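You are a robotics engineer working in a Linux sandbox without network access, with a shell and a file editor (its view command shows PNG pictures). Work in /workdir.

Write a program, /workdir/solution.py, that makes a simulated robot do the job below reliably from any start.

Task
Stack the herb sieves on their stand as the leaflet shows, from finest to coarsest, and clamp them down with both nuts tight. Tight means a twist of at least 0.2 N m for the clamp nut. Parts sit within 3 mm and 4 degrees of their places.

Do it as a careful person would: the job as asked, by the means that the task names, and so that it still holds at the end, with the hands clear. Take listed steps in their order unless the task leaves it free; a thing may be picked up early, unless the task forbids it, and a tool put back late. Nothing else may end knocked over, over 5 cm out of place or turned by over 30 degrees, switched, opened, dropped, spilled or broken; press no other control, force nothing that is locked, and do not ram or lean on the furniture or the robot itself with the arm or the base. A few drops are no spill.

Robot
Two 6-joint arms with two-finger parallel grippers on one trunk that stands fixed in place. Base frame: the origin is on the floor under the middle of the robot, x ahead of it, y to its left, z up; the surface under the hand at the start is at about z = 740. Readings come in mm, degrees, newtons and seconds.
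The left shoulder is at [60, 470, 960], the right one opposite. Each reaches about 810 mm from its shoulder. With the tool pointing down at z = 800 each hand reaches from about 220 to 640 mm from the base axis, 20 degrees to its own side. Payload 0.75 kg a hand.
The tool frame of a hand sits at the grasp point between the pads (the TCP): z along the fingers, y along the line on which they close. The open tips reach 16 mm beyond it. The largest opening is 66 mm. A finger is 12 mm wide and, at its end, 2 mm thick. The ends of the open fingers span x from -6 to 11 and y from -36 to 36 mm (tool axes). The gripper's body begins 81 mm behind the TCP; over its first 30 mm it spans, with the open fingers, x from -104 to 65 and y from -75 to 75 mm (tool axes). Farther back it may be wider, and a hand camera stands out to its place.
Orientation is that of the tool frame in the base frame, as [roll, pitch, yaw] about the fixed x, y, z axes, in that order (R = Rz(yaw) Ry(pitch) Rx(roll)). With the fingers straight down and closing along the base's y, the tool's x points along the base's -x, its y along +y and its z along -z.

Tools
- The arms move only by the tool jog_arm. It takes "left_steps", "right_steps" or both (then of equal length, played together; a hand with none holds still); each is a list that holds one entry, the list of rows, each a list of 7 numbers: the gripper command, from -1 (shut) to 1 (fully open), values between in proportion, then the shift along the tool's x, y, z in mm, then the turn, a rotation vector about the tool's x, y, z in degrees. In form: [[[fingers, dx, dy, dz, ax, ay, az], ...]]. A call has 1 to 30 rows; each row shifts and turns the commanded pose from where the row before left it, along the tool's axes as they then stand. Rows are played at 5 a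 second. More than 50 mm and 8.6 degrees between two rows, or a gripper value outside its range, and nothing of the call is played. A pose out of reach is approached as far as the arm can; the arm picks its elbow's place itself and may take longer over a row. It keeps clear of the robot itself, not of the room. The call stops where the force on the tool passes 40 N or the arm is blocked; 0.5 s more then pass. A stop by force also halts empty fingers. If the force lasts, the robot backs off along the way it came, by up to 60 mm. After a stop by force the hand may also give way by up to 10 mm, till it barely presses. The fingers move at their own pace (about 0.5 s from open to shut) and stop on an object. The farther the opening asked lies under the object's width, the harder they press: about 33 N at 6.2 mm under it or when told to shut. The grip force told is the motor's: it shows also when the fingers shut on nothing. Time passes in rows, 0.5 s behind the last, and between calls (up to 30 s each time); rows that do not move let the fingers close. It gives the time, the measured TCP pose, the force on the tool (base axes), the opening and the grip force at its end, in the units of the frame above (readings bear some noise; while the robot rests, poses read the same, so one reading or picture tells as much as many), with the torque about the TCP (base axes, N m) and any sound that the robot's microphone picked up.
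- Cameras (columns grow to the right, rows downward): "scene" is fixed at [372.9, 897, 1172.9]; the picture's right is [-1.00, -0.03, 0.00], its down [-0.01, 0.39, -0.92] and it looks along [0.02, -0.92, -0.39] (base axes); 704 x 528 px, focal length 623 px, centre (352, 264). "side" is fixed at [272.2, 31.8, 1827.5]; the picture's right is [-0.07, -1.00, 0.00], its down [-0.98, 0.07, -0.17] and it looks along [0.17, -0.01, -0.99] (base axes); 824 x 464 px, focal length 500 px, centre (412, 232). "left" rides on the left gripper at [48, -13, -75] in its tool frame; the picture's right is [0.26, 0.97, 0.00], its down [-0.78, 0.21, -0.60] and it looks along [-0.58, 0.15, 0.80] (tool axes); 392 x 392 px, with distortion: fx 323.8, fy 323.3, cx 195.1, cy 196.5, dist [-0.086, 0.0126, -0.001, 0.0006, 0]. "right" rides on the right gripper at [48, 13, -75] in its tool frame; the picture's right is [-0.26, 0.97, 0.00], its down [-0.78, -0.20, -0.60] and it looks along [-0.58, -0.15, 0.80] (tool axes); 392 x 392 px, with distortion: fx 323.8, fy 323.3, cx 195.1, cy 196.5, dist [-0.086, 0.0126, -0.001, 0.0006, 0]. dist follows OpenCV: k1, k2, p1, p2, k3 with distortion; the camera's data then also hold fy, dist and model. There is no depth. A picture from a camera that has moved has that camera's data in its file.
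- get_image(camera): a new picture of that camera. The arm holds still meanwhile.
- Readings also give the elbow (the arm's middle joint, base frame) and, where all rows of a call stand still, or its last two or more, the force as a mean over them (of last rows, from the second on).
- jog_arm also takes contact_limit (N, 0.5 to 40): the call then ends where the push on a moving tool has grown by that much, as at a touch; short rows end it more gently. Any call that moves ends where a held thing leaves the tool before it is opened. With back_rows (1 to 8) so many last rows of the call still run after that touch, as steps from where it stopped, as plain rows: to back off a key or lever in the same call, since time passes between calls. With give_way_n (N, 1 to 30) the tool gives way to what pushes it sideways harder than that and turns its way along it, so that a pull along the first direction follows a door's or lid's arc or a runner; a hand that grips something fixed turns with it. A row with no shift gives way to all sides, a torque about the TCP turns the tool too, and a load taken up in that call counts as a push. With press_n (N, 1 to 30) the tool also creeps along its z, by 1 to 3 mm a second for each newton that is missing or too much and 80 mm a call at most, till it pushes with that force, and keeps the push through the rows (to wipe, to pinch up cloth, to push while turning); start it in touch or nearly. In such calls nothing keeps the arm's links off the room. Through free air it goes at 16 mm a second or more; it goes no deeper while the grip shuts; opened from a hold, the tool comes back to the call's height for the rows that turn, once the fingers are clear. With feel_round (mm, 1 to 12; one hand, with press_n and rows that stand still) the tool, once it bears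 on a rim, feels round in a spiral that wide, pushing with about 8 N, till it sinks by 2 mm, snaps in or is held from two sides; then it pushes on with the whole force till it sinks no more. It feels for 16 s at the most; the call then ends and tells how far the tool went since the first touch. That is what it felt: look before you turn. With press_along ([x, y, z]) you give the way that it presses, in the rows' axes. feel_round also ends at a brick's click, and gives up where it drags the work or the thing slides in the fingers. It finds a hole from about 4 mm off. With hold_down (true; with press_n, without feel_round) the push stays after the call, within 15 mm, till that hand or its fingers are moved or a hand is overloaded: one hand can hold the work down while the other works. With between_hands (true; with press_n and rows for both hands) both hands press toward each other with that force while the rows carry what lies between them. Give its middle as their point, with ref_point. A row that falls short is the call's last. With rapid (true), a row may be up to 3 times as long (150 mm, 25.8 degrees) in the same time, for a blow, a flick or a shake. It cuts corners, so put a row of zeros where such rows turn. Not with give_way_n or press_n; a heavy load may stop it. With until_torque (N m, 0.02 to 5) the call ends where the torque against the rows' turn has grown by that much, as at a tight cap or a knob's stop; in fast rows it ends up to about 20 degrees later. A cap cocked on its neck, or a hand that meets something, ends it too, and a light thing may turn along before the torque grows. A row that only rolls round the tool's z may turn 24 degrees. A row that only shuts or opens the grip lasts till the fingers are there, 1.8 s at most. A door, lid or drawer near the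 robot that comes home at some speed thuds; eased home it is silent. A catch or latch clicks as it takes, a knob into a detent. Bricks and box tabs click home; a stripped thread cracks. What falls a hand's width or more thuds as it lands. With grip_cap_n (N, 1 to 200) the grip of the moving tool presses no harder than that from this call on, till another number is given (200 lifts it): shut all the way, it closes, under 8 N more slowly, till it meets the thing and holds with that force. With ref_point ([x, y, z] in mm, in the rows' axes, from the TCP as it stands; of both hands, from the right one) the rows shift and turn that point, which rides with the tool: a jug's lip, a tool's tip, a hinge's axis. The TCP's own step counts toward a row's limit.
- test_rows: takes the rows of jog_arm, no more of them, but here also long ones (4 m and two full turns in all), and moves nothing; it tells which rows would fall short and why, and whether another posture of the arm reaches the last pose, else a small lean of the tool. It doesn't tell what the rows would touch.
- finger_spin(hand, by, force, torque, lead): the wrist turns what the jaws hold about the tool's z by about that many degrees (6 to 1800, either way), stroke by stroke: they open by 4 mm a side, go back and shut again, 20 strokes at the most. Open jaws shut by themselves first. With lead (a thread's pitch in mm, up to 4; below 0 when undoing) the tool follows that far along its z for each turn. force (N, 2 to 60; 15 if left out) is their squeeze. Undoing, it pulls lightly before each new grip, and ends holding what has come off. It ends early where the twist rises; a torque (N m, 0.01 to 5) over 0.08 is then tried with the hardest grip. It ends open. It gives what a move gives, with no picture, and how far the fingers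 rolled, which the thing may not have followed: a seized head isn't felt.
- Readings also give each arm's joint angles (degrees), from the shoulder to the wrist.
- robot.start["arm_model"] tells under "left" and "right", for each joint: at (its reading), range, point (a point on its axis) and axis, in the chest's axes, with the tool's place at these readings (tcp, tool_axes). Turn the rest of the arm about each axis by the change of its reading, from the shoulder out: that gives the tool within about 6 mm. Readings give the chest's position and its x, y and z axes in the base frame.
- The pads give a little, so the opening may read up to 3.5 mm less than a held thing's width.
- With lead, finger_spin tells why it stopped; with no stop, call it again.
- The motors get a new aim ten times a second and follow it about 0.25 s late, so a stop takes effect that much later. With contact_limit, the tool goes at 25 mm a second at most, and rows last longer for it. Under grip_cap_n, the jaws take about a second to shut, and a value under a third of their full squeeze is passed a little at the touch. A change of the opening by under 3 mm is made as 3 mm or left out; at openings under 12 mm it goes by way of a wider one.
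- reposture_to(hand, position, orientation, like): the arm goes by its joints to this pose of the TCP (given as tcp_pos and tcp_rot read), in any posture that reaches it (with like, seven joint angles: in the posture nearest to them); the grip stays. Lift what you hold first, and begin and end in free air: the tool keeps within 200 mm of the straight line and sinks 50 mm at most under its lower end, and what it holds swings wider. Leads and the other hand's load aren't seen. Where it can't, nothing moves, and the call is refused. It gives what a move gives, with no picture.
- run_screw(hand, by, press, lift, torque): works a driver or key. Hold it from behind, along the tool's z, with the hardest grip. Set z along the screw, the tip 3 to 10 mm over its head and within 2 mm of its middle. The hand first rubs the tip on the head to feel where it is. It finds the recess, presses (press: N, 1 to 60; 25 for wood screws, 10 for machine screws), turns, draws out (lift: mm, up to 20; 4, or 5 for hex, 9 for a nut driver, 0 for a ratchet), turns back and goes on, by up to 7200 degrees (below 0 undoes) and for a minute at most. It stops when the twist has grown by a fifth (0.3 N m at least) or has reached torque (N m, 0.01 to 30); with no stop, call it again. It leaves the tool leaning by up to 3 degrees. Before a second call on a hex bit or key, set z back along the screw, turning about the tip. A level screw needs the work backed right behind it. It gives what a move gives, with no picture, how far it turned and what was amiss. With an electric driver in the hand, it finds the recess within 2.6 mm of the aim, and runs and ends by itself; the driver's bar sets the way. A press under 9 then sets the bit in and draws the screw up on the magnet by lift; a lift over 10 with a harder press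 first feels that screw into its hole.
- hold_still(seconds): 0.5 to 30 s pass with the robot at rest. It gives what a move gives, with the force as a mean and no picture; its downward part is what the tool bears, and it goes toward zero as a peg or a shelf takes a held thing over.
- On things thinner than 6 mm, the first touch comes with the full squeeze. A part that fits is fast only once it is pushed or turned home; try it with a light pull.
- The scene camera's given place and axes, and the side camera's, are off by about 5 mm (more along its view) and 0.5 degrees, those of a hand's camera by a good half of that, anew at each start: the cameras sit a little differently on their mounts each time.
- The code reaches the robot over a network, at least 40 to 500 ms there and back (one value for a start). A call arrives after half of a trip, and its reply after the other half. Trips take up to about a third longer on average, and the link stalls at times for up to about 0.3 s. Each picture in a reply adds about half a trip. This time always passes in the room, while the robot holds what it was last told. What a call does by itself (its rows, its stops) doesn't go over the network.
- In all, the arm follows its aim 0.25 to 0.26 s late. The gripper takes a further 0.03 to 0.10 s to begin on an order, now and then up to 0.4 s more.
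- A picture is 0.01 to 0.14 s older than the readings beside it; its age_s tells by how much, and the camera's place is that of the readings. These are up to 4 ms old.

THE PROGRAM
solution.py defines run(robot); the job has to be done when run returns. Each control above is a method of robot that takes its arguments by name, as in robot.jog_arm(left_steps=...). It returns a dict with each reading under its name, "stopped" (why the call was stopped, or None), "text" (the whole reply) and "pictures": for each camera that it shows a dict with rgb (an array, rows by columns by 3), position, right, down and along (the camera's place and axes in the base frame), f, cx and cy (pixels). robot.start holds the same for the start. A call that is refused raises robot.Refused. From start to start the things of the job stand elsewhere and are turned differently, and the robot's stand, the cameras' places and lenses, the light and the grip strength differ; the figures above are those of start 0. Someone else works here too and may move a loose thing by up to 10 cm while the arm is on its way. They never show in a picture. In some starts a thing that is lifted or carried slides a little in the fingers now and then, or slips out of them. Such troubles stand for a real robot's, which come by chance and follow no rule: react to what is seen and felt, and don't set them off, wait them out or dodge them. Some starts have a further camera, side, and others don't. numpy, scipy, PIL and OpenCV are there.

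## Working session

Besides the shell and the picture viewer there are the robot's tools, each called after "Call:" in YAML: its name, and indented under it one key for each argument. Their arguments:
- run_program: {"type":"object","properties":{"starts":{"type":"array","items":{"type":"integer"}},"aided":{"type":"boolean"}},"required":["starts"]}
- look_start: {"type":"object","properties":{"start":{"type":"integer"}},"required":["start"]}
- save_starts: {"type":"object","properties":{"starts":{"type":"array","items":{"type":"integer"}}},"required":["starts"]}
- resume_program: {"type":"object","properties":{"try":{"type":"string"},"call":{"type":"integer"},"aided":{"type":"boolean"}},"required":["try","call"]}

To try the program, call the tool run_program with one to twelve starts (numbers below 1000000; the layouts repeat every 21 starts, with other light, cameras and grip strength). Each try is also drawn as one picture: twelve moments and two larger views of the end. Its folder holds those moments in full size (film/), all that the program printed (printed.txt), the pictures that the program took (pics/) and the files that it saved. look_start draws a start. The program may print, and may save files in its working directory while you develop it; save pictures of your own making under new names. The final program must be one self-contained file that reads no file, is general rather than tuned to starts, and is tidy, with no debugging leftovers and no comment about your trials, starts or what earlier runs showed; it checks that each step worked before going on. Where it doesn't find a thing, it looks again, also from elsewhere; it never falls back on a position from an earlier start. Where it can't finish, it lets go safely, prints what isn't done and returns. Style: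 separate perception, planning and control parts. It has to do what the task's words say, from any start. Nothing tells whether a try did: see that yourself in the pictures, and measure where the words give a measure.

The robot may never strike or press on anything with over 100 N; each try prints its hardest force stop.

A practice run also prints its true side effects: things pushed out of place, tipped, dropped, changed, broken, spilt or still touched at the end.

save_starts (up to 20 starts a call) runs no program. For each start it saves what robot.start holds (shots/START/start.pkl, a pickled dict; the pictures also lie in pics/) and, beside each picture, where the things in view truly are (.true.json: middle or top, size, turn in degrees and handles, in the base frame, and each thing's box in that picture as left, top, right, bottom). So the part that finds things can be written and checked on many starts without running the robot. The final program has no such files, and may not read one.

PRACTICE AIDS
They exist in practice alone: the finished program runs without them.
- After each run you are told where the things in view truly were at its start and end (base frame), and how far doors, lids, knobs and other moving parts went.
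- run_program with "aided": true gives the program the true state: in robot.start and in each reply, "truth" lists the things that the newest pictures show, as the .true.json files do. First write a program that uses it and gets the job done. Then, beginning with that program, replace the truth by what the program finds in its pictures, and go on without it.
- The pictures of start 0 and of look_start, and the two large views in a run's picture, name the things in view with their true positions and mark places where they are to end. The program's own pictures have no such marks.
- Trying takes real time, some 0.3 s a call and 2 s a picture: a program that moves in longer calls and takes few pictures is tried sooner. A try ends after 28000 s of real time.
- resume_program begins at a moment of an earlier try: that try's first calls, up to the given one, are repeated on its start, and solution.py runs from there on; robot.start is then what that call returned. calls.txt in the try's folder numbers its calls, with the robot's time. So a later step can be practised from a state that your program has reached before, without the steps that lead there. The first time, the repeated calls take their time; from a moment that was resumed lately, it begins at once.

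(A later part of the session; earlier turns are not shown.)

```bash
cd /workdir; sed -n 1,300p src/p2_plan.py
```

```text
# ---------------------------------------------------------------------------------------------
# Planning: the arm's kinematics and shape
# ---------------------------------------------------------------------------------------------

JOINT_AXES = (2, 1, 1, 0, 1, 0)
JOINT_LOW = np.array([-150.0, -60.0, 17.0, -120.0, 8.0, -165.0])
JOINT_HIGH = np.array([150.0, 69.7, 165.0, 120.0, 120.0, 165.0])
JOINT_SPARE = np.array([3.0, 0.6, 13.0, 8.0, 3.0, 8.0])  # what plans keep free for corrections
LINKS = [np.eye(4), np.eye(4),
         turn(1, ELBOW_SET) @ shift(z=UPPER_ARM) @ turn(1, -ELBOW_SET - 90), shift(x=FOREARM), np.eye(4), np.eye(4)]
FLANGE = turn(1, 90)
TOOL_DOWN = np.diag([-1.0, 1.0, -1.0, 1.0])
GAZE = unit(np.array([-0.42, 0.12, 0.9]))  # from the left camera through the gap between the open fingers


def tool_pose(place, heading, tilt):
    """The tool with its closing axis level. It points down, and by tilt outwards along heading."""
    return shift(*place) @ turn(2, heading) @ turn(1, -tilt) @ TOOL_DOWN


def joint_frames(shoulder, joints):
    frames = [shift(*shoulder)]
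    for link, axis, angle in zip(LINKS, JOINT_AXES, joints):
        frames.append(frames[-1] @ link @ turn(axis, angle))
    return frames[1:]


def forward(shoulder, joints):
    return joint_frames(shoulder, joints)[-1] @ FLANGE @ shift(z=HAND)


def backward(shoulder, tool):
    """The joints that bring the tool to a pose, with elbow and wrist bent the usual way; None if too far."""
    wrist = tool[:3, 3] - HAND * tool[:3, 2] - shoulder
    distance = np.linalg.norm(wrist)
    if not 60 < distance < UPPER_ARM + FOREARM - 0.5:
        return None
    at_shoulder = math.degrees(math.acos((UPPER_ARM ** 2 + distance ** 2 - FOREARM ** 2) / (2 * UPPER_ARM * distance)))
    at_elbow = math.degrees(math.acos((UPPER_ARM ** 2 + FOREARM ** 2 - distance ** 2) / (2 * UPPER_ARM * FOREARM)))
    swing = bearing(wrist)
    lift = math.degrees(math.acos(wrist[2] / distance)) - at_shoulder - ELBOW_SET
    bend = 180 - at_elbow + ELBOW_SET
    rest = (turn(2, swing) @ turn(1, lift + bend - 90)).T @ tool @ FLANGE.T
    return np.array([swing, lift, bend, bearing([-rest[2, 0], rest[1, 0]]),
                     math.degrees(math.acos(np.clip(rest[0, 0], -1, 1))), bearing([rest[0, 2], rest[0, 1]])])


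def finger_balls(opening):
    """Balls (x, y, z, radius) that fill the fingers, in the tool's frame."""
    balls = []
    for z in (13.5, 8, 1, -8, -19, -32, -46, -58):
        front, back, thickness = finger_section(z)
        radius = min(thickness / 2, 14.0)
        balls += [(x, side * (opening / 2 + radius), z, radius + 0.5)
                  for x in (front + radius, back - radius) for side in (1, -1)]
    return np.array(balls)


def body_balls(side):
    """Balls that fill the rest of the hand: the rail, both cameras and the wrist."""
    balls = [(x, y, -83, 18) for x in (-8, 8) for y in range(-60, 61, 20)]
    balls += [(x, y, -98, 13) for x in (-25, 25) for y in (-30, 0, 30)]
    balls += [(53, -13 * side, -80, 17), (32, -8 * side, -88, 10), (-50, 0, -128, 18), (-8, 0, -120, 35)]
    balls += [(-5, 0, -160, 43), (0, 0, -200, 43)] + [(x, y, z, 23) for x, z in ((-100, -118), (-78, -126)) for y in (-8, 8)]
    return np.array(balls, float)


def part_balls(kind):
    """Balls that fill a carried part, in its own frame."""
    if kind == "nut":
        return np.array([(0, 0, 9, 13.0)])
    if kind == "bar":
        return np.array([(x, 0, 25, 12.0) for x in range(-68, 69, 17)] + [(x, 0, 11, 12.0) for x in (-25, 25)])
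    return np.c_[circle(RING_RADIUS - 12, 12.0, 12)[0], np.full(12, 13.0)]


def moved_balls(matrix, balls):
    return np.c_[transform(matrix, balls[:, :3]), balls[:, 3]]


class Kinematics:
    """One arm's true geometry: the nominal one with the errors that the calibration finds."""

    def __init__(self, side, chest, mount):
        self.side, self.nominal_shoulder = side, chest + SHOULDER * [1, side, 1]
        self.base = Slack(20, 10, 10, 0, 0, 0)
        self.zeros = [Slack(0, 0, 0, *np.eye(3)[axis] * spread) for axis, spread in zip(JOINT_AXES, (1, 0.7, 0.7, 4, 4, 4))]
        self.mount = [Slack(2.5, 2.5, 2.5, 0.3, 0.3, 0.3), mount]
        self.body = body_balls(side)

    def slacks(self):
        return [self.base, *self.zeros, self.mount[0]]

    def shoulder(self):
        return self.nominal_shoulder + self.base.value[:3]

    def offsets(self):
        return np.array([zero.value[3 + axis] for zero, axis in zip(self.zeros, JOINT_AXES)])

    def chain(self, read_joints, read_tool, play):
        """The chain to the tool for one reading. Play is the slack that the calibration leaves in that posture."""
        chain = [shift(*self.nominal_shoulder), self.base]
        for link, axis, angle, zero in zip(LINKS, JOINT_AXES, read_joints, self.zeros):
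            chain += [link @ turn(axis, angle), zero]
        finer = inverse(forward(self.nominal_shoulder, read_joints)) @ read_tool
        return chain + [FLANGE, play, shift(z=HAND) @ finer]

    def tool(self, joints):
        return forward(self.shoulder(), joints)

    def solve(self, tool, spare=0.0):
        """The true joints for a tool pose, or None where they would come within spare of their limits."""
        joints = backward(self.shoulder(), tool)
        if joints is None:
            return None
        read = joints - self.offsets()
        return joints if (read > JOINT_LOW + spare).all() and (read < JOINT_HIGH - spare).all() else None

    def nearest(self, tool):
        """The true joints for a tool pose, drawn in a little if it is just out of reach."""
        inward = unit(self.shoulder() - transform(tool, (0, 0, -HAND)))
        for back in range(16):
            joints = self.solve(shift(*inward * back) @ tool)
            if joints is not None:
                return joints
        raise Failure("an arm cannot reach far enough")

    def balls(self, joints, opening, load=None):
        """The balls of the fingers with their load (balls in the tool's frame), and those of the hand and arm."""
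        frames = joint_frames(self.shoulder(), joints)
        tool = frames[-1] @ FLANGE @ shift(z=HAND)
        shoulder, elbow, wrist = (frames[k][:3, 3] for k in (1, 2, 3))
        limbs = [(*(wrist + (elbow - wrist) * t), 44 if t < 0.4 else 34) for t in np.linspace(0.15, 1, 7)]
        limbs += [(*(elbow + (shoulder - elbow) * t), 34) for t in (0.15, 0.3, 0.45, 0.6)]
        fingers = finger_balls(opening) if load is None else np.vstack([finger_balls(opening), load])
        return moved_balls(tool, fingers), np.vstack([moved_balls(tool, self.body), limbs])

    def gazing(self, target, distance, heading, tilt):
        """The tool pose from which the hand's camera sees a point between the fingers."""
        tool = tool_pose((0, 0, 0), heading, tilt)
        ahead = compose(self.mount)[:3, 3] + GAZE * [1, self.side, 1] * distance
        return shift(*(target - transform(tool, ahead))) @ tool


# ---------------------------------------------------------------------------------------------
# Planning: what stands in the way, and paths round it
# ---------------------------------------------------------------------------------------------

CELL = 10.0
GRID = np.stack(np.meshgrid(np.arange(150, 1000, CELL), np.arange(-900, 900, CELL), indexing="ij"), -1)
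PLATFORM_FRONT, PLATFORM_DROP = 195.0, 122.0  # the robot's platform, from the base axis and under the shoulders
OPEN_GROUND = 430.0  # nothing tall stands nearer to the robot than this
TALL, LEAN = 280.0, 0.35  # the leaflet's height, and how far at least it leans back for each mm of that


def cell_of(places):
    cells = np.round((np.asarray(places)[..., :2] - GRID[0, 0]) / CELL).astype(int)
    return tuple(np.moveaxis(np.clip(cells, 0, np.array(GRID.shape[:2]) - 1), -1, 0))


class Thing:
    def __init__(self, kind, place):
        self.kind, self.place = kind, place
        self.aim, self.seat, self.lost = None, None, False  # its pose on the stand: to be, and once it is there
        self.failed = collections.Counter()  # how often each arm and grip has failed to bring it there

    def on_table(self):
        return self.place[2, 3] < TABLE + SKIRT_HEIGHT

    def posts(self):
        """Upright cylinders (x, y, radius, top) that cover the thing."""
        if self.kind == "bar":
            posts = [(x, 0, 15, BAR_TOP) for x in range(-70, 71, 14)]
        elif self.kind == "stand":
            posts = [(x, y, 26, PLATE_TOP + 2) for x in range(-57, 58, 19) for y in (-30, 30)]
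            posts += [(side * x, y, radius, PLATE_TOP + 2) for x, y, radius in ((57, 0, 26), (73, 46, 11), (73, -46, 11)) for side in (1, -1)]
            posts += [(0, 0, SEAT_RADIUS, SEAT_TOP)] + [(x, 0, ROD_RADIUS, ROD_TOP) for x in (-ROD_OFFSET, ROD_OFFSET)]
        elif self.kind == "lid":
            posts = [(0, 0, RING_RADIUS, LID_TOP), (0, 0, KNOB_RADIUS, KNOB_TOP)]
        else:
            posts = [(0, 0, NUT_RADIUS, NUT_HEIGHT) if self.kind == "nut" else (0, 0, RING_RADIUS, RING_HEIGHT)]
        posts = np.array(posts, float)
        return np.c_[transform(level(self.place), posts[:, :3] * [1, 1, 0])[:, :2], posts[:, 2], posts[:, 3] + self.place[2, 3]]


def posts_of(things):
    return np.vstack([thing.posts() for thing in things] + [[(-1e4, 0, 1, 0)]])


def gap_to_posts(balls, posts):
    aside = np.hypot(balls[:, None, 0] - posts[:, 0], balls[:, None, 1] - posts[:, 1]) - posts[:, 2]
    above = balls[:, None, 2] - posts[:, 3]
    return (np.where((aside > 0) & (above > 0), np.hypot(aside, above), np.maximum(aside, above)) - balls[:, None, 3]).min()


def gap_between(balls, others):
    return (np.linalg.norm(balls[:, None, :3] - others[:, :3], axis=2) - balls[:, None, 3] - others[:, 3]).min()


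class World:
    """The things found so far, and which of the table is known to be clear."""

    def __init__(self):
        self.things = []
        self.to_edge, self.to_tall = None, None  # distances over the grid, once the table is mapped
        self.keep_clear = []  # where the stand is to pass

    def one(self, kind):
        return next((thing for thing in self.things if thing.kind == kind), None)

    def stack(self):
        """The things on the stand, from the top down."""
        return sorted((thing for thing in self.things if thing.seat is not None), key=lambda thing: -thing.seat[2, 3])

    def place_stand(self, place):
        self.one("stand").place = level(place)
        for thing in self.stack():
            thing.place = level(place) @ thing.seat

    def with_stand_at(self, place):
        """The world as it will be once the stand is at another place."""
        later = copy.copy(self)
        later.things = [copy.copy(thing) if thing.kind == "stand" or thing.seat is not None else thing for thing in self.things]
        later.place_stand(place)
        return later

    def map_table(self, views):
        """Takes for table what was seen as wood or lies by a known thing. The rest may be tall, like the leaflet."""
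        floor = np.dstack([GRID, np.full(GRID.shape[:2], TABLE)])
        clear = np.zeros(GRID.shape[:2], bool)
        for view in views:
            pixels, ahead = view.pixels(floor), transform(inverse(compose(view.chain)), floor)[..., 2] > 50
            clear |= ahead & view.shows(pixels) & (sample(cv2.blur(view.map("wood"), (5, 5)), pixels) > 0.7)
        for x, y, radius, _ in posts_of(self.things):
            clear |= np.hypot(GRID[..., 0] - x, GRID[..., 1] - y) < radius + 15
        unknown = ndimage.binary_opening(np.pad(~clear, 4, constant_values=True), np.ones((7, 7)))[4:-4, 4:-4]
        self.to_edge = ndimage.distance_transform_edt(~unknown) * CELL
        tall = unknown & (GRID[..., 0] > OPEN_GROUND)
        self.to_tall = (ndimage.distance_transform_edt(~tall) - ndimage.distance_transform_edt(tall)) * CELL

    def free_spots(self, radius, without=()):
        """Places on the table with this much room round them."""
        posts = posts_of([thing for thing in self.things + self.keep_clear if thing not in without])
        room = (np.linalg.norm(GRID[:, :, None] - posts[:, :2], axis=3) - posts[:, 2]).min(2)
        return GRID[(np.minimum(room, self.to_edge - CELL) > radius) & (GRID[..., 0] > PLATFORM_FRONT + radius + 30)]


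class Space:
    """The room that one arm has: the world and the other arm, less the things that its fingers are to touch."""

    def __init__(self, world, model, others, opening, load=None, touching=None, carried=None):
        self.world, self.model, self.others, self.opening, self.load = world, model, others, opening, load
        things = [thing for thing in world.things if thing is not carried]
        self.posts = posts_of(things)
        rods = self.posts[self.posts[:, 2] == ROD_RADIUS]
        self.finger_posts = np.vstack([posts_of([thing for thing in things if thing not in (touching or ())]), rods])
        self.touches_table = touching is not None

    def gap(self, joints, loaded=True):
        """The least distance of the arm from anything."""
        fingers, body = self.model.balls(joints, self.opening, self.load if loaded else None)
        balls = np.vstack([fingers, body])
        low = body if self.touches_table else balls
        platform = np.maximum(balls[:, 0] - PLATFORM_FRONT, balls[:, 2] - self.model.nominal_shoulder[2] + PLATFORM_DROP)
        heights = balls[:, 2:3] - TABLE
        tall = np.maximum(self.world.to_tall[cell_of(balls[:, :2] - heights * [LEAN, 0])], heights[:, 0] - TALL)
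        gaps = [gap_to_posts(fingers, self.finger_posts), gap_to_posts(body, self.posts), (low[:, 2] - low[:, 3]).min() - TABLE,
                (np.minimum(platform - 10, tall) - balls[:, 3]).min()]
        if self.others is not None:
            gaps.append(gap_between(balls, self.others) - 15)
        return min(gaps)

    def cost(self, tools, least=4.0):
        """How awkward a series of tool poses is; infinite if one is out of reach or too near to something.

        At the first pose the load is where it belongs, and may touch.
        """
        postures = [self.model.solve(tool, JOINT_SPARE) for tool in tools]
        if any(joints is None for joints in postures):
            return math.inf
        gap = math.inf
        for joints in postures:
            gap = min(gap, self.gap(joints, loaded=joints is not postures[0]))
            if gap < least:
                return math.inf
        _, lift, bend, roll, pitch, spin = postures[0]
        strain = np.array([1.8 * ramp(lift, 61, 69), 2.2 * ramp(bend, 62, 30), ramp(pitch, 35, 11), roll / 90, spin / 170])
        return strain @ strain + 3 * ramp(gap, 24, 0) ** 2

    def travel(self, start, end):
        """About how far the hand moves between two postures."""
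        return float(np.linalg.norm((end - start) * [9, 8, 6, 2.5, 3.5, 2]))

    def route(self, start, goal, margin=22.0):
        """The postures to pass on a clear way from start to goal."""
        ends = [(joints, self.gap(joints) - 2) for joints in (start, goal)]

        def clear(a, b):
            for t in np.linspace(0, 1, int(self.travel(a, b) / 18) + 2)[1:]:
                joints = a + (b - a) * t
```

```bash
cd /workdir; sed -n 300,570p src/p2_plan.py
```

```text
                joints = a + (b - a) * t
                if self.gap(joints) < min(margin, *(gap + 0.12 * self.travel(end, joints) for end, gap in ends)):
                    return False
            return True

        if clear(start, goal):
            return [goal]
        nodes = [start, goal] + self.detours(start, goal)
        reached, edges = {}, [(0.0, 0.0, 0, 0)]
        while edges:
            _, length, node, before = heapq.heappop(edges)
            if node in reached or (node and not clear(nodes[before], nodes[node])):
                continue
            reached[node] = reached[before] + [nodes[node]] if node else []
            if node == 1:
                return reached[node]
            for other, joints in enumerate(nodes):
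                total = length + self.travel(nodes[node], joints) + 40
                if other not in reached:
                    heapq.heappush(edges, (total + self.travel(joints, goal), total, other, node))
        if margin > 10:
            return self.route(start, goal, margin / 2)
        raise Failure("there is no clear way for the arm")

    def detours(self, start, goal):
        """Postures above, behind and beside the start, the goal and the middle of the way."""
        postures = []
        for joints in (start, goal, (start + goal) / 2):
            tool = self.model.tool(joints)
            inward = unit((self.model.shoulder() - tool[:3, 3]) * [1, 1, 0])
            ways = inward, [-1, 0, 0], [0, self.model.side, 0]
            for way, back, up in itertools.product(ways, (0, 60, 150), (0, 40, 100, 180, 270)):
                posture = self.model.solve(shift(*np.multiply(way, back)) @ shift(z=up) @ tool)
                if posture is not None and (back or (up and way is inward)) and self.gap(posture) > 10:
                    postures.append(posture)
        return postures


# ---------------------------------------------------------------------------------------------
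# Planning: grips
# ---------------------------------------------------------------------------------------------

GRASPS = {  # height of the fingertips, the part's top, the gripped width and the opening to come with
    "ring": (12.0, RING_HEIGHT, RING_RADIUS - RING_BORE, 22.0),
    "lid": (LID_TOP + 3.5, KNOB_TOP, 2 * KNOB_RADIUS, 42.0),
    "bar": (BEAM_BOTTOM - 4, BAR_TOP, BAR_WIDTH, 46.0),
    "nut": (5.0, NUT_HEIGHT, 2 * NUT_RADIUS, 46.0)}
TILTS = (0, 10, 20, 28, 35, 41, 46, 51, 56)
LIFT = 50.0
UPWARD = [(0, 0, 22, 0), (0, 0, LIFT, 0)]
ENTRIES = {"bar": ROD_TOP - LEVELS["bar"] - BEAM_BOTTOM, "nut": ROD_TOP - LEVELS["nut"]}  # how far they slide down the rods
AWKWARD = 4.5  # a move that costs more is worth a change of hands


class Grip:
    """How a hand holds a kind of part. The side tells which wall of a ring is pinched, or puts a bar's grip off its middle."""

    def __init__(self, kind, tilt, side):
        self.kind, self.tilt, self.side = kind, tilt, side
        floor, top, self.width, self.opening = GRASPS.get(kind, GRASPS["ring"])
        tool = tool_pose((0, 0, 0), 0, tilt)
        z = np.linspace(FINGER_TIP, -30, 47)
        edges = transform(tool, np.vstack([np.c_[x, 0 * z, z] for x in finger_section(z)[:2]]))
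        lowest = edges[edges[:, 2].argmin()]
        patch = edges[edges[:, 2] < lowest[2] + top - floor, 0]
        if kind in GRASPS:
            ahead, aside = (lowest[0] - 2) * ramp(tilt, 0, 30) + side * BAR_LENGTH / 5, 0
        else:
            ahead, aside = (patch.min() + patch.max()) / 2, side * (RING_RADIUS + RING_BORE) / 2
        self.tool = shift(-ahead, -aside, floor - lowest[2]) @ tool
        self.cost = (tilt / 60) ** 2 + 1.5 * side * (kind == "bar")

    def at(self, place, heading):
        """The tool's pose on a part that stands at a place."""
        return level(place, place[2, 3]) @ turn(2, heading - yaw_of(place)) @ self.tool

    def load(self):
        return moved_balls(inverse(self.tool), part_balls(self.kind))

    def headings(self, model, place):
        if self.kind == "bar":
            return [yaw_of(place), yaw_of(place) + 180]
        if self.kind == "nut" and place[2, 3] > TABLE + BAR_TOP:  # the other hand is to look between the fingers
            return [bearing(model.shoulder() * [1, -1, 1] - place[:3, 3])]
        return bearing(place[:3, 3] - model.shoulder()) + np.arange(-72, 73, 8)

    def best(self, space, place, way):
        """The least awkward heading at a place, as (cost, tool pose). The way holds the steps off that pose."""
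        tools = [self.at(place, heading) for heading in self.headings(space.model, place)]
        options = [(space.cost([tool] + [off(tool, step) for step in way]), tool) for tool in tools]
        return min(options, key=lambda option: option[0])

    def way_down(self):
        """The way to a part on the table. It begins where the hand's camera sees all of the part."""
        return UPWARD + [(0, 0, LIFT, 0.9 * self.tilt)]


def grips_for(kind, mounting):
    """A nut is mounted from straight above, so that the wrist can turn it, and the bar by its middle."""
    tilts = (0,) if kind == "nut" and mounting else TILTS
    sides = (1, -1) if kind not in GRASPS else (0, 1) if kind == "bar" and not mounting else (0,)
    return [Grip(kind, tilt, side) for tilt in tilts for side in sides]


def off(tool, step):
    """A tool pose after a step: a shift in base axes, and a way back against its heading."""
    x, y, z, back = step
    return shift(x - back * tool[1, 1], y + back * tool[0, 1], z) @ tool


def way_in(kind, stand):
    """The steps off its seat that a part passes. The round parts come in between the rods, the others over them."""
    if kind in CLAMP:
        return [(0, 0, ENTRIES[kind] + up, 0) for up in (13, 32)]
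    x, y, _ = stand[:3, 1] * -np.sign(stand[0, 1])
    return [(0, 0, 22, 0), (55 * x, 55 * y, 25, 0), (110 * x, 110 * y, 30, 0)]


class Move:
    """A plan to take a part from where it stands to a place: the arm, its grip and the tool's pose at both ends."""

    def __init__(self, cost, arm, grip, pick, drop, way):
        self.cost, self.arm, self.grip, self.pick, self.drop, self.way = cost, arm, grip, pick, drop, way

    def waypoints(self):
        return [off(self.drop, step) for step in self.way]

    def balls(self):
        """The room that the arm takes up at the drop and on its way there."""
        model, postures = self.arm.model, [self.arm.model.solve(tool) for tool in [self.drop] + self.waypoints()]
        return np.vstack([balls for joints in postures for balls in model.balls(joints, self.grip.opening, self.grip.load())])


def plan_move(world, arms, thing, place, way, onto=()):
    """The easiest way to take a thing to a place with one grip. Its cost is infinite if there is none."""
    moves, under = [Move(math.inf, *[None] * 5)], [thing] + ([] if thing.on_table() else world.stack() + [world.one("stand")])
    for arm, grip in itertools.product(arms, grips_for(thing.kind, mounting=bool(onto))):
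        cost, pick = grip.best(Space(world, arm.model, None, grip.opening, touching=under), thing.place, grip.way_down())
        if cost < math.inf:
            space = Space(world, arm.model, None, grip.opening, grip.load(), touching=onto, carried=thing)
            more, drop = grip.best(space, place, way)
            cost += more + grip.cost + 0.7 * thing.failed[arm.name, grip.tilt, grip.side]
            moves.append(Move(cost, arm, grip, pick, drop, way))
    return min(moves, key=lambda move: move.cost)


def plan_mounting(world, arms, thing):
    stand = world.one("stand")
    return plan_move(world, arms, thing, stand.place @ thing.aim, way_in(thing.kind, stand.place), world.stack() + [stand])


def spots_for(world, thing, near, count=40):
    """Free spots on the table for a thing, some way apart, the nearest to a point first."""
    posts = thing.posts()
    spots = world.free_spots(np.hypot(*(posts[:, :2] - thing.place[:2, 3]).T).max() + posts[0, 2] + 16, [thing])
    chosen = []
    for spot in spots[np.argsort(np.linalg.norm(spots - near, axis=1))]:
        if len(chosen) < count and all(math.dist(spot, other) > 45 for other in chosen):
            chosen.append(spot)
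    return chosen


def plan_spot(space, thing, grip, tool):
    """The nearest place where a held thing can be stood on the table."""
    for spot in spots_for(space.world, thing, tool[:2, 3] - [100, 0]):
        place = standing(*spot, yaw=yaw_of(tool @ inverse(grip.tool)))
        if grip.best(space, place, UPWARD)[0] < AWKWARD:
            return place
    raise Failure(f"there is no room to set the {thing.kind} down")


def handy_spot(world, thing):
    """About where a thing should stand to be mounted: between the arms, or for the clamp beside the stand."""
    target = world.one("stand").place @ thing.aim
    side = np.sign((target if thing.kind == "nut" else thing.place)[1, 3])
    return np.array([400.0, 200 * side if thing.kind in CLAMP else target[1, 3]])


def trouble(world, arms, thing):
    """How hard it is to mount a thing from where it stands. If no hand can, that grows with the way still to go."""
    return min(plan_mounting(world, arms, thing).cost, 4 * AWKWARD + math.dist(thing.place[:2, 3], handy_spot(world, thing)) / 10)


def plan_relay(world, later, arms, thing):
    """A move to a free spot from which a thing will later be easier to mount, or None if none is worth it."""
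    here, best = thing.place, None
    limit = math.inf if in_the_way(world, thing) else trouble(later, arms, thing)
    for spot in spots_for(world, thing, handy_spot(later, thing)):
        for yaw in (90, 45, 135, 0) if thing.kind == "bar" else (0,):
            if limit < AWKWARD:
                return best
            thing.place = there = standing(*spot, yaw=yaw)
            onward = trouble(later, arms, thing) + 1
            thing.place = here
            move = plan_move(world, arms, thing, there, UPWARD) if onward < limit else None
            if move and move.cost + onward < limit:
                best, limit = move, move.cost + onward
    return best


# ---------------------------------------------------------------------------------------------
# Planning: hands on the rods
# ---------------------------------------------------------------------------------------------

STATION = (375.0, 0.0)  # here each hand reaches the top of its own rod from straight above
ROD_OPENING, ROD_WAY = 28.0, (0, 0, 0, 55)
ROD_GRIPS = ((70, 55), (70, 60), (85, 50), (85, 55), (85, 62), (85, 70), (105, 50), (105, 70))  # height and tilt


def own_rod(arm, stand):
    """The foot of the rod on an arm's side, in the stand's frame."""
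    return shift(x=ROD_OFFSET * arm.model.side * np.sign(stand[1, 0]))


def plan_rod_grip(world, arm, places):
    """The tool's pose in the stand's frame that best holds the arm's own rod at all these places of the stand, or None."""
    stand = world.one("stand").place
    grips = [own_rod(arm, stand) @ tool_pose((0, 0, height), -heading * arm.model.side - yaw_of(stand), tilt) @ shift(-PAD_MIDDLE, 0, -6)
             for height, tilt in ROD_GRIPS for heading in range(35, 111, 5)]
    costs = np.array([grip[2, 3] / 50 for grip in grips])
    for place in places:
        later = world.with_stand_at(place)
        space = Space(later, arm.model, None, ROD_OPENING, touching=[thing for thing in later.stack() if thing.kind in CLAMP])
        for index in np.flatnonzero(costs < math.inf):
            costs[index] += space.cost([place @ grips[index], off(place @ grips[index], ROD_WAY)])
    return grips[costs.argmin()] if costs.min() < math.inf else None


def track(start, goal, count=8):
    """The places that the stand passes on its way over the table."""
    return [between(start, goal, t) for t in np.linspace(0, 1, count)]


def plan_haul(world, arms, goal):
    """The farthest place on the way to a goal that the stand can be drawn to without a change of grips, and those grips."""
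    start = world.one("stand").place
    for place in track(start, goal, 5)[:0:-1]:
        grips = {arm: plan_rod_grip(world, arm, track(start, place, 3)) for arm in arms}
        if all(grip is not None for grip in grips.values()):
            return place, grips
    raise Failure("the hands cannot get at the rods")


def stand_between(grips, before):
    """Where the stand is, judged by the hands that hold its rods with these grips."""
    left, right = (transform(arm.tool() @ inverse(grip) @ own_rod(arm, before), (0, 0, grip[2, 3])) for arm, grip in grips.items())
    return standing(*(left + right)[:2] / 2, yaw=yaw_of(before) + wrap(bearing(left - right) - yaw_of(before), 180))


def over_nut(place, heading, centre=0.0):
    """The tool's pose that takes a nut on its rod deep between the fingers, so far along the pads."""
    return tool_pose(transform(place, (0, 0, FINGER_TIP + 2.5)), heading, 0) @ shift(-centre)


def in_the_way(world, thing):
    mine, posts = thing.posts(), posts_of(world.keep_clear)
    return (np.linalg.norm(mine[:, None, :2] - posts[:, :2], axis=2) - mine[:, None, 2] - posts[:, 2]).min() < 10


def plan_gaze(space, target, distance, tilts, swings=range(-60, 61, 15)):
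    """The easiest tool pose from which the hand's camera sees a point, or None. Swings are off the arm's own line."""
    ahead = bearing(target - space.model.shoulder())
    tools = [space.model.gazing(target, distance, ahead + swing * space.model.side, tilt) for swing in swings for tilt in tilts]
    costs = [space.cost([tool], least=20.0) for tool in tools]
    return tools[int(np.argmin(costs))] if min(costs) < math.inf else None
```

```bash
cd /workdir; sed -n 1,330p src/p1_see.py
```

```text
# ---------------------------------------------------------------------------------------------
# Perception: colours, outlines and the fit of outlines to pictures
# ---------------------------------------------------------------------------------------------

WOOD_FROM_GREY = np.array([0.18, -0.35])  # log(R/G) and log(B/G) of the table, less those of grey
PAINTS = {  # hue, its half range and the least saturation, in the same log colour plane
    "red": (-9, 22, 0.55), "orange": (-55, 14, 0.75), "yellow": (-84, 12, 0.68),
    "green": (-140, 35, 0.3), "blue": (140, 35, 0.28), "purple": (52, 35, 0.28)}
GAMMA = 2.2


def log_colour(rgb):
    logs = np.log(cv2.GaussianBlur(rgb.astype(np.float32), (0, 0), 0.9) + 4)
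    return logs[..., 0] - logs[..., 1], logs[..., 2] - logs[..., 1], logs.max(-1)


def wood_colour(images):
    """The commonest wood-like colour in one camera's images. It gives that camera's colour cast."""
    reds, blues = np.arange(0.06, 0.44, 0.01), np.arange(-0.68, -0.24, 0.01)
    counts = 0
    for image in images:
        red, blue, light = log_colour(image)
        lit = light > math.log(50)
        counts = counts + np.histogram2d(red[lit], blue[lit], [reds, blues])[0]
    i, j = np.unravel_index(ndimage.gaussian_filter(counts, 1.5).argmax(), counts.shape)
    return np.array([reds[i], blues[j]]) + 0.005


def sample(image, pixels):
    """Bilinear samples of an image at an array of pixel places."""
    flat = np.clip(pixels, -1e4, 1e4).astype(np.float32).reshape(-1, 2)
    count = len(flat)
    flat = np.vstack([flat, np.zeros((512 - count % 512, 2), np.float32)]).reshape(-1, 512, 2)
    values = cv2.remap(image, flat, None, cv2.INTER_LINEAR, borderMode=cv2.BORDER_REPLICATE)
    return values.reshape((-1,) + image.shape[2:])[:count].reshape(pixels.shape[:-1] + image.shape[2:])


class Slack:
    """A small unknown correction of a pose (shift, rotation vector), with the spread expected of each part."""

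    def __init__(self, *spread):
        self.spread = np.array(spread, float)
        self.value = np.zeros(6)


def matrix_of(link):
    return nudge(link.value) if isinstance(link, Slack) else link


def compose(chain):
    """The pose at the end of a chain of fixed poses and slacks."""
    matrix = np.eye(4)
    for link in chain:
        matrix = matrix @ matrix_of(link)
    return matrix


class View:
    """One picture, with its lens, the chain that leads to its camera and its colour classes."""

    def __init__(self, picture, wood, hand, mount, opening):
        self.rgb, self.hand, self.chain, self.opening = picture["rgb"], hand, hand + mount, opening
        self.focal = np.array([picture["f"], picture.get("fy", picture["f"])])
        self.centre = np.array([picture["cx"], picture["cy"]])
        self.distortion = np.array(picture.get("dist", np.zeros(5)), float)
        self.size = np.array(self.rgb.shape[1::-1])
        red, blue, self.light = log_colour(self.rgb)
        self.red, self.blue = red - wood[0] + WOOD_FROM_GREY[0], blue - wood[1] + WOOD_FROM_GREY[1]
        on_wood = np.hypot(red - wood[0], blue - wood[1]) < 0.1
        self.light -= np.median(self.light[on_wood]) if on_wood.sum() > 500 else math.log(150)
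        self.linear = cv2.GaussianBlur((self.rgb.astype(np.float32) / 255) ** GAMMA, (0, 0), 0.6)
        self.maps = {}
        self.hidden = np.zeros(self.rgb.shape[:2], np.float32)
        self.hidden = self.behind(*(transform(compose(hand), finger_hull(opening, side)) for side in (1, -1))).hidden

    def behind(self, *hulls):
        """The same view, less what lies behind the convex hull of each set of points."""
        view = copy.copy(self)
        view.hidden = self.hidden.copy()
        for points in hulls:
            points = transform(inverse(compose(self.chain)), points)
            if (points[:, 2] > 12).any():
                corners = cv2.convexHull(np.round(self.project(points[points[:, 2] > 12])).astype(np.int32))
                cv2.polylines(cv2.fillConvexPoly(view.hidden, corners, 1.0), [corners], True, 1.0, 2)
        return view

    def map(self, name):
        """How well each pixel fits a colour class, from 0 to 1."""
        if name not in self.maps:
            saturation, lit = np.hypot(self.red, self.blue), ramp(self.light, -1.15, -0.75)
            if name == "dark":
                fits = (1 - lit) * ramp(saturation, 0.55, 0.35)
            elif name == "grey":
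                fits = lit * ramp(saturation, 0.27, 0.15)
            elif name == "wood":
                off = np.hypot(self.red - 0.2, (self.blue + 0.39) * 0.7)
                fits = ramp(off, 0.2, 0.11) * ramp(self.light, -1.5, -1.1)
            else:
                hue, width, least = PAINTS[name]
                off = np.abs(wrap(np.degrees(np.arctan2(self.blue, self.red)) - hue))
                fits = ramp(off, width + 4, width - 4) * ramp(saturation, least - 0.1, least + 0.1)
                fits = fits * ramp(self.light, -2.4, -1.9)
            self.maps[name] = fits.astype(np.float32)
        return self.maps[name]

    def project(self, points):
        """The pixels of points given in the camera's frame."""
        depth = np.maximum(points[..., 2], 1.0)
        x, y = points[..., 0] / depth, points[..., 1] / depth
        k1, k2, p1, p2, k3 = self.distortion
        r2 = np.minimum(x * x + y * y, 2.0)
        gain = 1 + r2 * (k1 + r2 * (k2 + r2 * k3))
        bent = [x * gain + 2 * p1 * x * y + p2 * (r2 + 2 * x * x), y * gain + p1 * (r2 + 2 * y * y) + 2 * p2 * x * y]
        return np.stack(bent, -1) * self.focal + self.centre

    def pixels(self, points):
        """The pixels of points given in the base frame."""
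        return self.project(transform(inverse(compose(self.chain)), points))

    def on_level(self, pixels, z):
        """Where the rays of pixels meet a level plane."""
        lens = np.array([[self.focal[0], 0, self.centre[0]], [0, self.focal[1], self.centre[1]], [0, 0, 1]])
        flat = cv2.undistortPoints(np.asarray(pixels, float).reshape(-1, 1, 2), lens, self.distortion)[:, 0]
        camera = compose(self.chain)
        rays = np.c_[flat, np.ones(len(flat))] @ camera[:3, :3].T
        return camera[:3, 3] + rays * (z - camera[2, 3]) / np.minimum(rays[:, 2:], -1e-3)

    def shows(self, pixels):
        return ((pixels > 2) & (pixels < self.size - 3)).all(-1) & (sample(self.hidden, pixels) < 0.5)


# A shape is a list of functions. Each takes the camera's place in the thing's frame and gives the points,
# tangents and outward directions of a piece of the outline, and the colour class just inside it (None: any).


def circle(radius, z, count):
    angles = (np.arange(count) + 0.5) * 2 * math.pi / count
    out = np.c_[np.cos(angles), np.sin(angles), np.zeros(count)]
    return out * radius + [0, 0, z], np.c_[-out[:, 1], out[:, 0], out[:, 2]], out


def segment(start, end, out, step=4.0):
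    start, end = np.array(start, float), np.array(end, float)
    count = max(2, int(np.linalg.norm(end - start) / step))
    points = start + (end - start) * ((np.arange(count) + 0.5) / count)[:, None]
    return points, np.tile(unit(end - start), (count, 1)), np.tile(np.array(out, float), (count, 1))


def joined(pieces, colour):
    pieces = pieces or [(np.zeros((0, 3)),) * 3]
    return tuple(np.vstack(arrays) for arrays in zip(*pieces)) + (colour,)


def line(start, end, out, colour, step=4.0):
    return lambda eye: segment(start, end, out, step) + (colour,)


def disc(radius, z, colour, count=72, at=(0, 0), hole=False):
    points, tangents, out = circle(radius, z, count)
    return lambda eye: (points + [*at, 0], tangents, -out if hole else out, colour)


def turned(rings, colour, count=72):
    """The round edges of a turned thing that lie on its silhouette. Rings are (radius, z)."""
    def piece(eye):
        pieces = []
        for radius, z in rings:
            points, tangents, out = circle(radius, z, count)
            across = unit(np.cross(tangents, points - eye))
            across *= np.sign((across * out).sum(1))[:, None]
            outermost = np.ones(count, bool)
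            for other_radius, other_z in rings:
                outermost &= (across * out).sum(1) * (other_radius - radius) + across[:, 2] * (other_z - z) < 1e-6
            pieces.append((points[outermost], tangents[outermost], across[outermost]))
        return joined(pieces, colour)
    return piece


def flanks(radius, low, high, colour, at=(0, 0), step=2.5):
    """The two straight sides of an upright cylinder."""
    def piece(eye):
        towards = eye[:2] - at
        if np.linalg.norm(towards) < radius * 1.05:
            return joined([], colour)
        half = math.degrees(math.acos(radius / np.linalg.norm(towards)))
        outs = [turn(2, bearing(towards) + side * half)[:3, 0] for side in (1, -1)]
        return joined([segment(out * radius + [*at, low], out * radius + [*at, high], out, step) for out in outs], colour)
    return piece


def block(length, width, low, high, colour):
    """The edges of a box that lie on its silhouette."""
    middle, half, axes = np.array([0, 0, (low + high) / 2]), np.array([length, width, high - low]) / 2, np.eye(3)

    def piece(eye):
        pieces, towards = [], eye - middle
        for i, a, b in itertools.product(range(3), (-1, 1), (-1, 1)):
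            j, k = (i + 1) % 3, (i + 2) % 3
            if (a * towards[j] > half[j]) != (b * towards[k] > half[k]):
                centre, along = middle + a * half[j] * axes[j] + b * half[k] * axes[k], (half[i] - 1) * axes[i]
                pieces.append(segment(centre - along, centre + along, a * axes[j] + b * axes[k]))
        return joined(pieces, colour)
    return piece


def near_arc(radius, z, colour, hole=False, within=math.inf):
    """The half of a round edge that faces the camera, if that is within a distance."""
    points, tangents, out = circle(radius, z, 96)

    def piece(eye):
        facing = (((eye - points) * out).sum(1) > 0) & (np.linalg.norm(eye) < within)
        return points[facing], tangents[facing], out[facing] * (-1 if hole else 1), colour
    return piece


WALL = [(RING_RADIUS - RIM_BEVEL, RING_HEIGHT), (RING_RADIUS, RING_HEIGHT - RIM_BEVEL), (RING_RADIUS, SKIRT_HEIGHT)]
SKIRT = [(SKIRT_RADIUS, SKIRT_BEVEL), (SKIRT_RADIUS - SKIRT_BEVEL, 0)]
COVER = [(RING_RADIUS, LID_EDGE), (RING_RADIUS, SKIRT_HEIGHT)]
KNOB = turned([(KNOB_RADIUS - 1.2, LID_TOP + 0.8), (KNOB_RADIUS, KNOB_TOP - 2.5), (KNOB_RADIUS - 2.5, KNOB_TOP)], "dark", 24)
PLATE = block(PLATE_LENGTH, PLATE_WIDTH, PLATE_BOTTOM, PLATE_TOP, "grey")
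SEAT = turned([(SEAT_RADIUS, PLATE_TOP), (SEAT_RADIUS, SEAT_TOP)], "dark")
SHAFT = [flanks(ROD_RADIUS, PLATE_TOP + 10, LEVELS["bar"] + BEAM_BOTTOM, None, step=4.0)]
THREAD = [flanks(ROD_RADIUS, LEVELS["bar"] + BAR_TOP, ROD_TOP - 2, None, step=2.0)]


def ring_outline(colour, skirt):
    return [turned(WALL + skirt, colour, 96), flanks(RING_RADIUS, SKIRT_HEIGHT + 1, RING_HEIGHT - 1, colour, step=1.5)]


def ring_edges(colour, skirt):
    """All the edges of a sieve or the pan that show from near by."""
    return ring_outline(colour, skirt) + [near_arc(RING_BORE, RING_HEIGHT, colour, hole=True), near_arc(*WALL[0], None, within=140)]


def lid_edges(skirt):
    return [turned(COVER + skirt, None, 96), near_arc(*COVER[0], None, within=140), KNOB]


SHAPES = {  # the outlines by which things are found on the table
    **{colour: ring_outline(colour, SKIRT) for colour in SIEVES},
    "pan": [disc(RING_RADIUS, RING_HEIGHT, "grey")],
    "lid": [disc(RING_RADIUS, LID_EDGE, "grey"), KNOB],
    "bar": [block(BAR_LENGTH, BAR_WIDTH, BEAM_BOTTOM, BAR_TOP, "dark")],
    "nut": [disc(NUT_RADIUS, KNURL_TOP, "grey", 36)],
    "stand": [PLATE, SEAT]}
DETAILS = {  # the edges by which they are measured from near by
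    **SHAPES, **{colour: ring_edges(colour, SKIRT) for colour in SIEVES}, "pan": ring_edges(None, SKIRT), "lid": lid_edges(SKIRT),
    "bar": [block(BAR_LENGTH, BAR_WIDTH, BEAM_BOTTOM, BAR_TOP, None)]
           + [disc(BAR_BORE, BAR_TOP, None, 16, (x, 0), hole=True) for x in (ROD_OFFSET, -ROD_OFFSET)],
    "nut": [turned([(COLLAR_RADIUS, 0), (NUT_RADIUS, KNURL_BOTTOM), (NUT_RADIUS, KNURL_TOP), (NUT_RADIUS - 0.9, NUT_HEIGHT)], None, 48),
            flanks(NUT_RADIUS, KNURL_BOTTOM, KNURL_TOP, None, step=1.5), near_arc(NUT_RADIUS, KNURL_TOP, "grey"),
            disc(NUT_BORE, NUT_HEIGHT, None, 36, hole=True)]}
NESTED = {  # those that are left of them in the stack
    **DETAILS, **{colour: ring_edges(colour, []) for colour in SIEVES}, "pan": ring_edges(None, []), "lid": lid_edges([])}


def finger_section(z):
    """A finger's front edge, back edge (tool x) and thickness at a place along the tool."""
    return -2.4 - 0.35 * (FINGER_TIP - z), 7.2 + 0.21 * (FINGER_TIP - z), 3.0 + 0.41 * (FINGER_TIP - z)


def finger_hull(opening, side):
    """Points that enclose one finger, with a little margin, in the tool's frame."""
    z = np.linspace(FINGER_TIP + 0.7, -58.0, 16)
    front, back, thickness = finger_section(z)
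    return np.vstack([np.c_[x, side * (opening / 2 + y) + 0 * z, z]
                      for x in (front - 0.8, back + 0.8) for y in (-0.7, thickness + 3)])


def finger_shape(opening):
    """The two long edges of each finger that the hand's own camera sees against the table."""
    edges = [((-3.3, 0.45, 13.4), (-18.5, 4.6, -30.2), (-1, -1, 0)), ((7.8, 6.6, 12.8), (17.2, 24.9, -32.0), (1, 1, 0))]
    aside = np.array([0, opening / 2, 0])
    return [line((start + aside) * mirror, (end + aside) * mirror, out * mirror, "finger", 2.0)
            for start, end, out in edges for mirror in np.array([[1, 1, 1], [1, -1, 1]])]


class Sighting:
    """A shape at the end of a chain, as one view shows it."""

    def __init__(self, view, shape, chain):
        self.view, self.shape, self.chain = view, shape, chain
        self.points, self.expected = np.zeros((0, 3)), 0

    def in_camera(self):
        return inverse(compose(self.view.chain)) @ compose(self.chain)

    def outline(self):
        """Each piece's points, their pixels and the outward directions in the picture, and its colour class."""
        relative, view = self.in_camera(), self.view
        eye = inverse(relative)[:3, 3]
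        for piece in self.shape:
            points, tangents, out, colour = piece(eye)
            across = unit(np.cross(tangents, points - eye))
            across *= np.sign((across * out).sum(1))[:, None]
            pixels, ahead, beside = (view.project(transform(relative, points + 0.1 * d)) for d in (0, tangents, across))
            normals = unit((ahead - pixels)[:, ::-1] * [-1, 1])
            normals *= np.sign((normals * (beside - pixels)).sum(1))[:, None]
            front = transform(relative, points)[:, 2] > 15
            yield points[front], pixels[front], normals[front], colour

    def corners(self):
        """The outline's points in the base frame."""
        return transform(compose(self.chain), np.vstack([piece[0] for piece in self.outline()]))

    def probe(self, width):
        """Looks across the outline, up to width pixels each way, for edges with the right colour inside.

        Gives the points' pixels, and for each point and offset the exact offset, quality and contrast of an edge there.
        """
        view, pieces = self.view, []
        offsets = np.arange(-width - 2.5, width + 2.51, 0.5)
        for points, pixels, normals, colour in self.outline():
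            shown = view.shows(pixels)
            points, pixels, normals = points[shown], pixels[shown], normals[shown]
            probes = pixels[:, None] + normals[:, None] * offsets[:, None]
            colours = sample(view.linear, probes)
            slope = np.linalg.norm(colours[:, 2:] - colours[:, :-2], axis=2)[:, 3:-3]
            before, peak, after = slope[:, :-2], slope[:, 1:-1], slope[:, 2:]
            contrast = peak / (np.linalg.norm(colours, axis=2)[:, 5:-5] + 0.02)
            quality = (peak >= before) * (peak > after) * ramp(contrast, 0.02, 0.08) * view.shows(probes[:, 5:-5])
            if colour:
                member = sample(view.map(colour), probes)
                quality = quality * (member[:, :-10] + member[:, 2:-8]) * (2 - member[:, 10:] - member[:, 8:-2]) / 4
            exact = offsets[5:-5] + np.clip(0.25 * (before - after) / np.minimum(before - 2 * peak + after, -1e-9), -0.3, 0.3)
            pieces.append((points, normals, pixels, exact, quality, contrast))
        self.points, self.normals, *found = (np.concatenate(arrays) for arrays in zip(*pieces))
        self.edges, self.expected = found[0], len(self.points)
        return found
```

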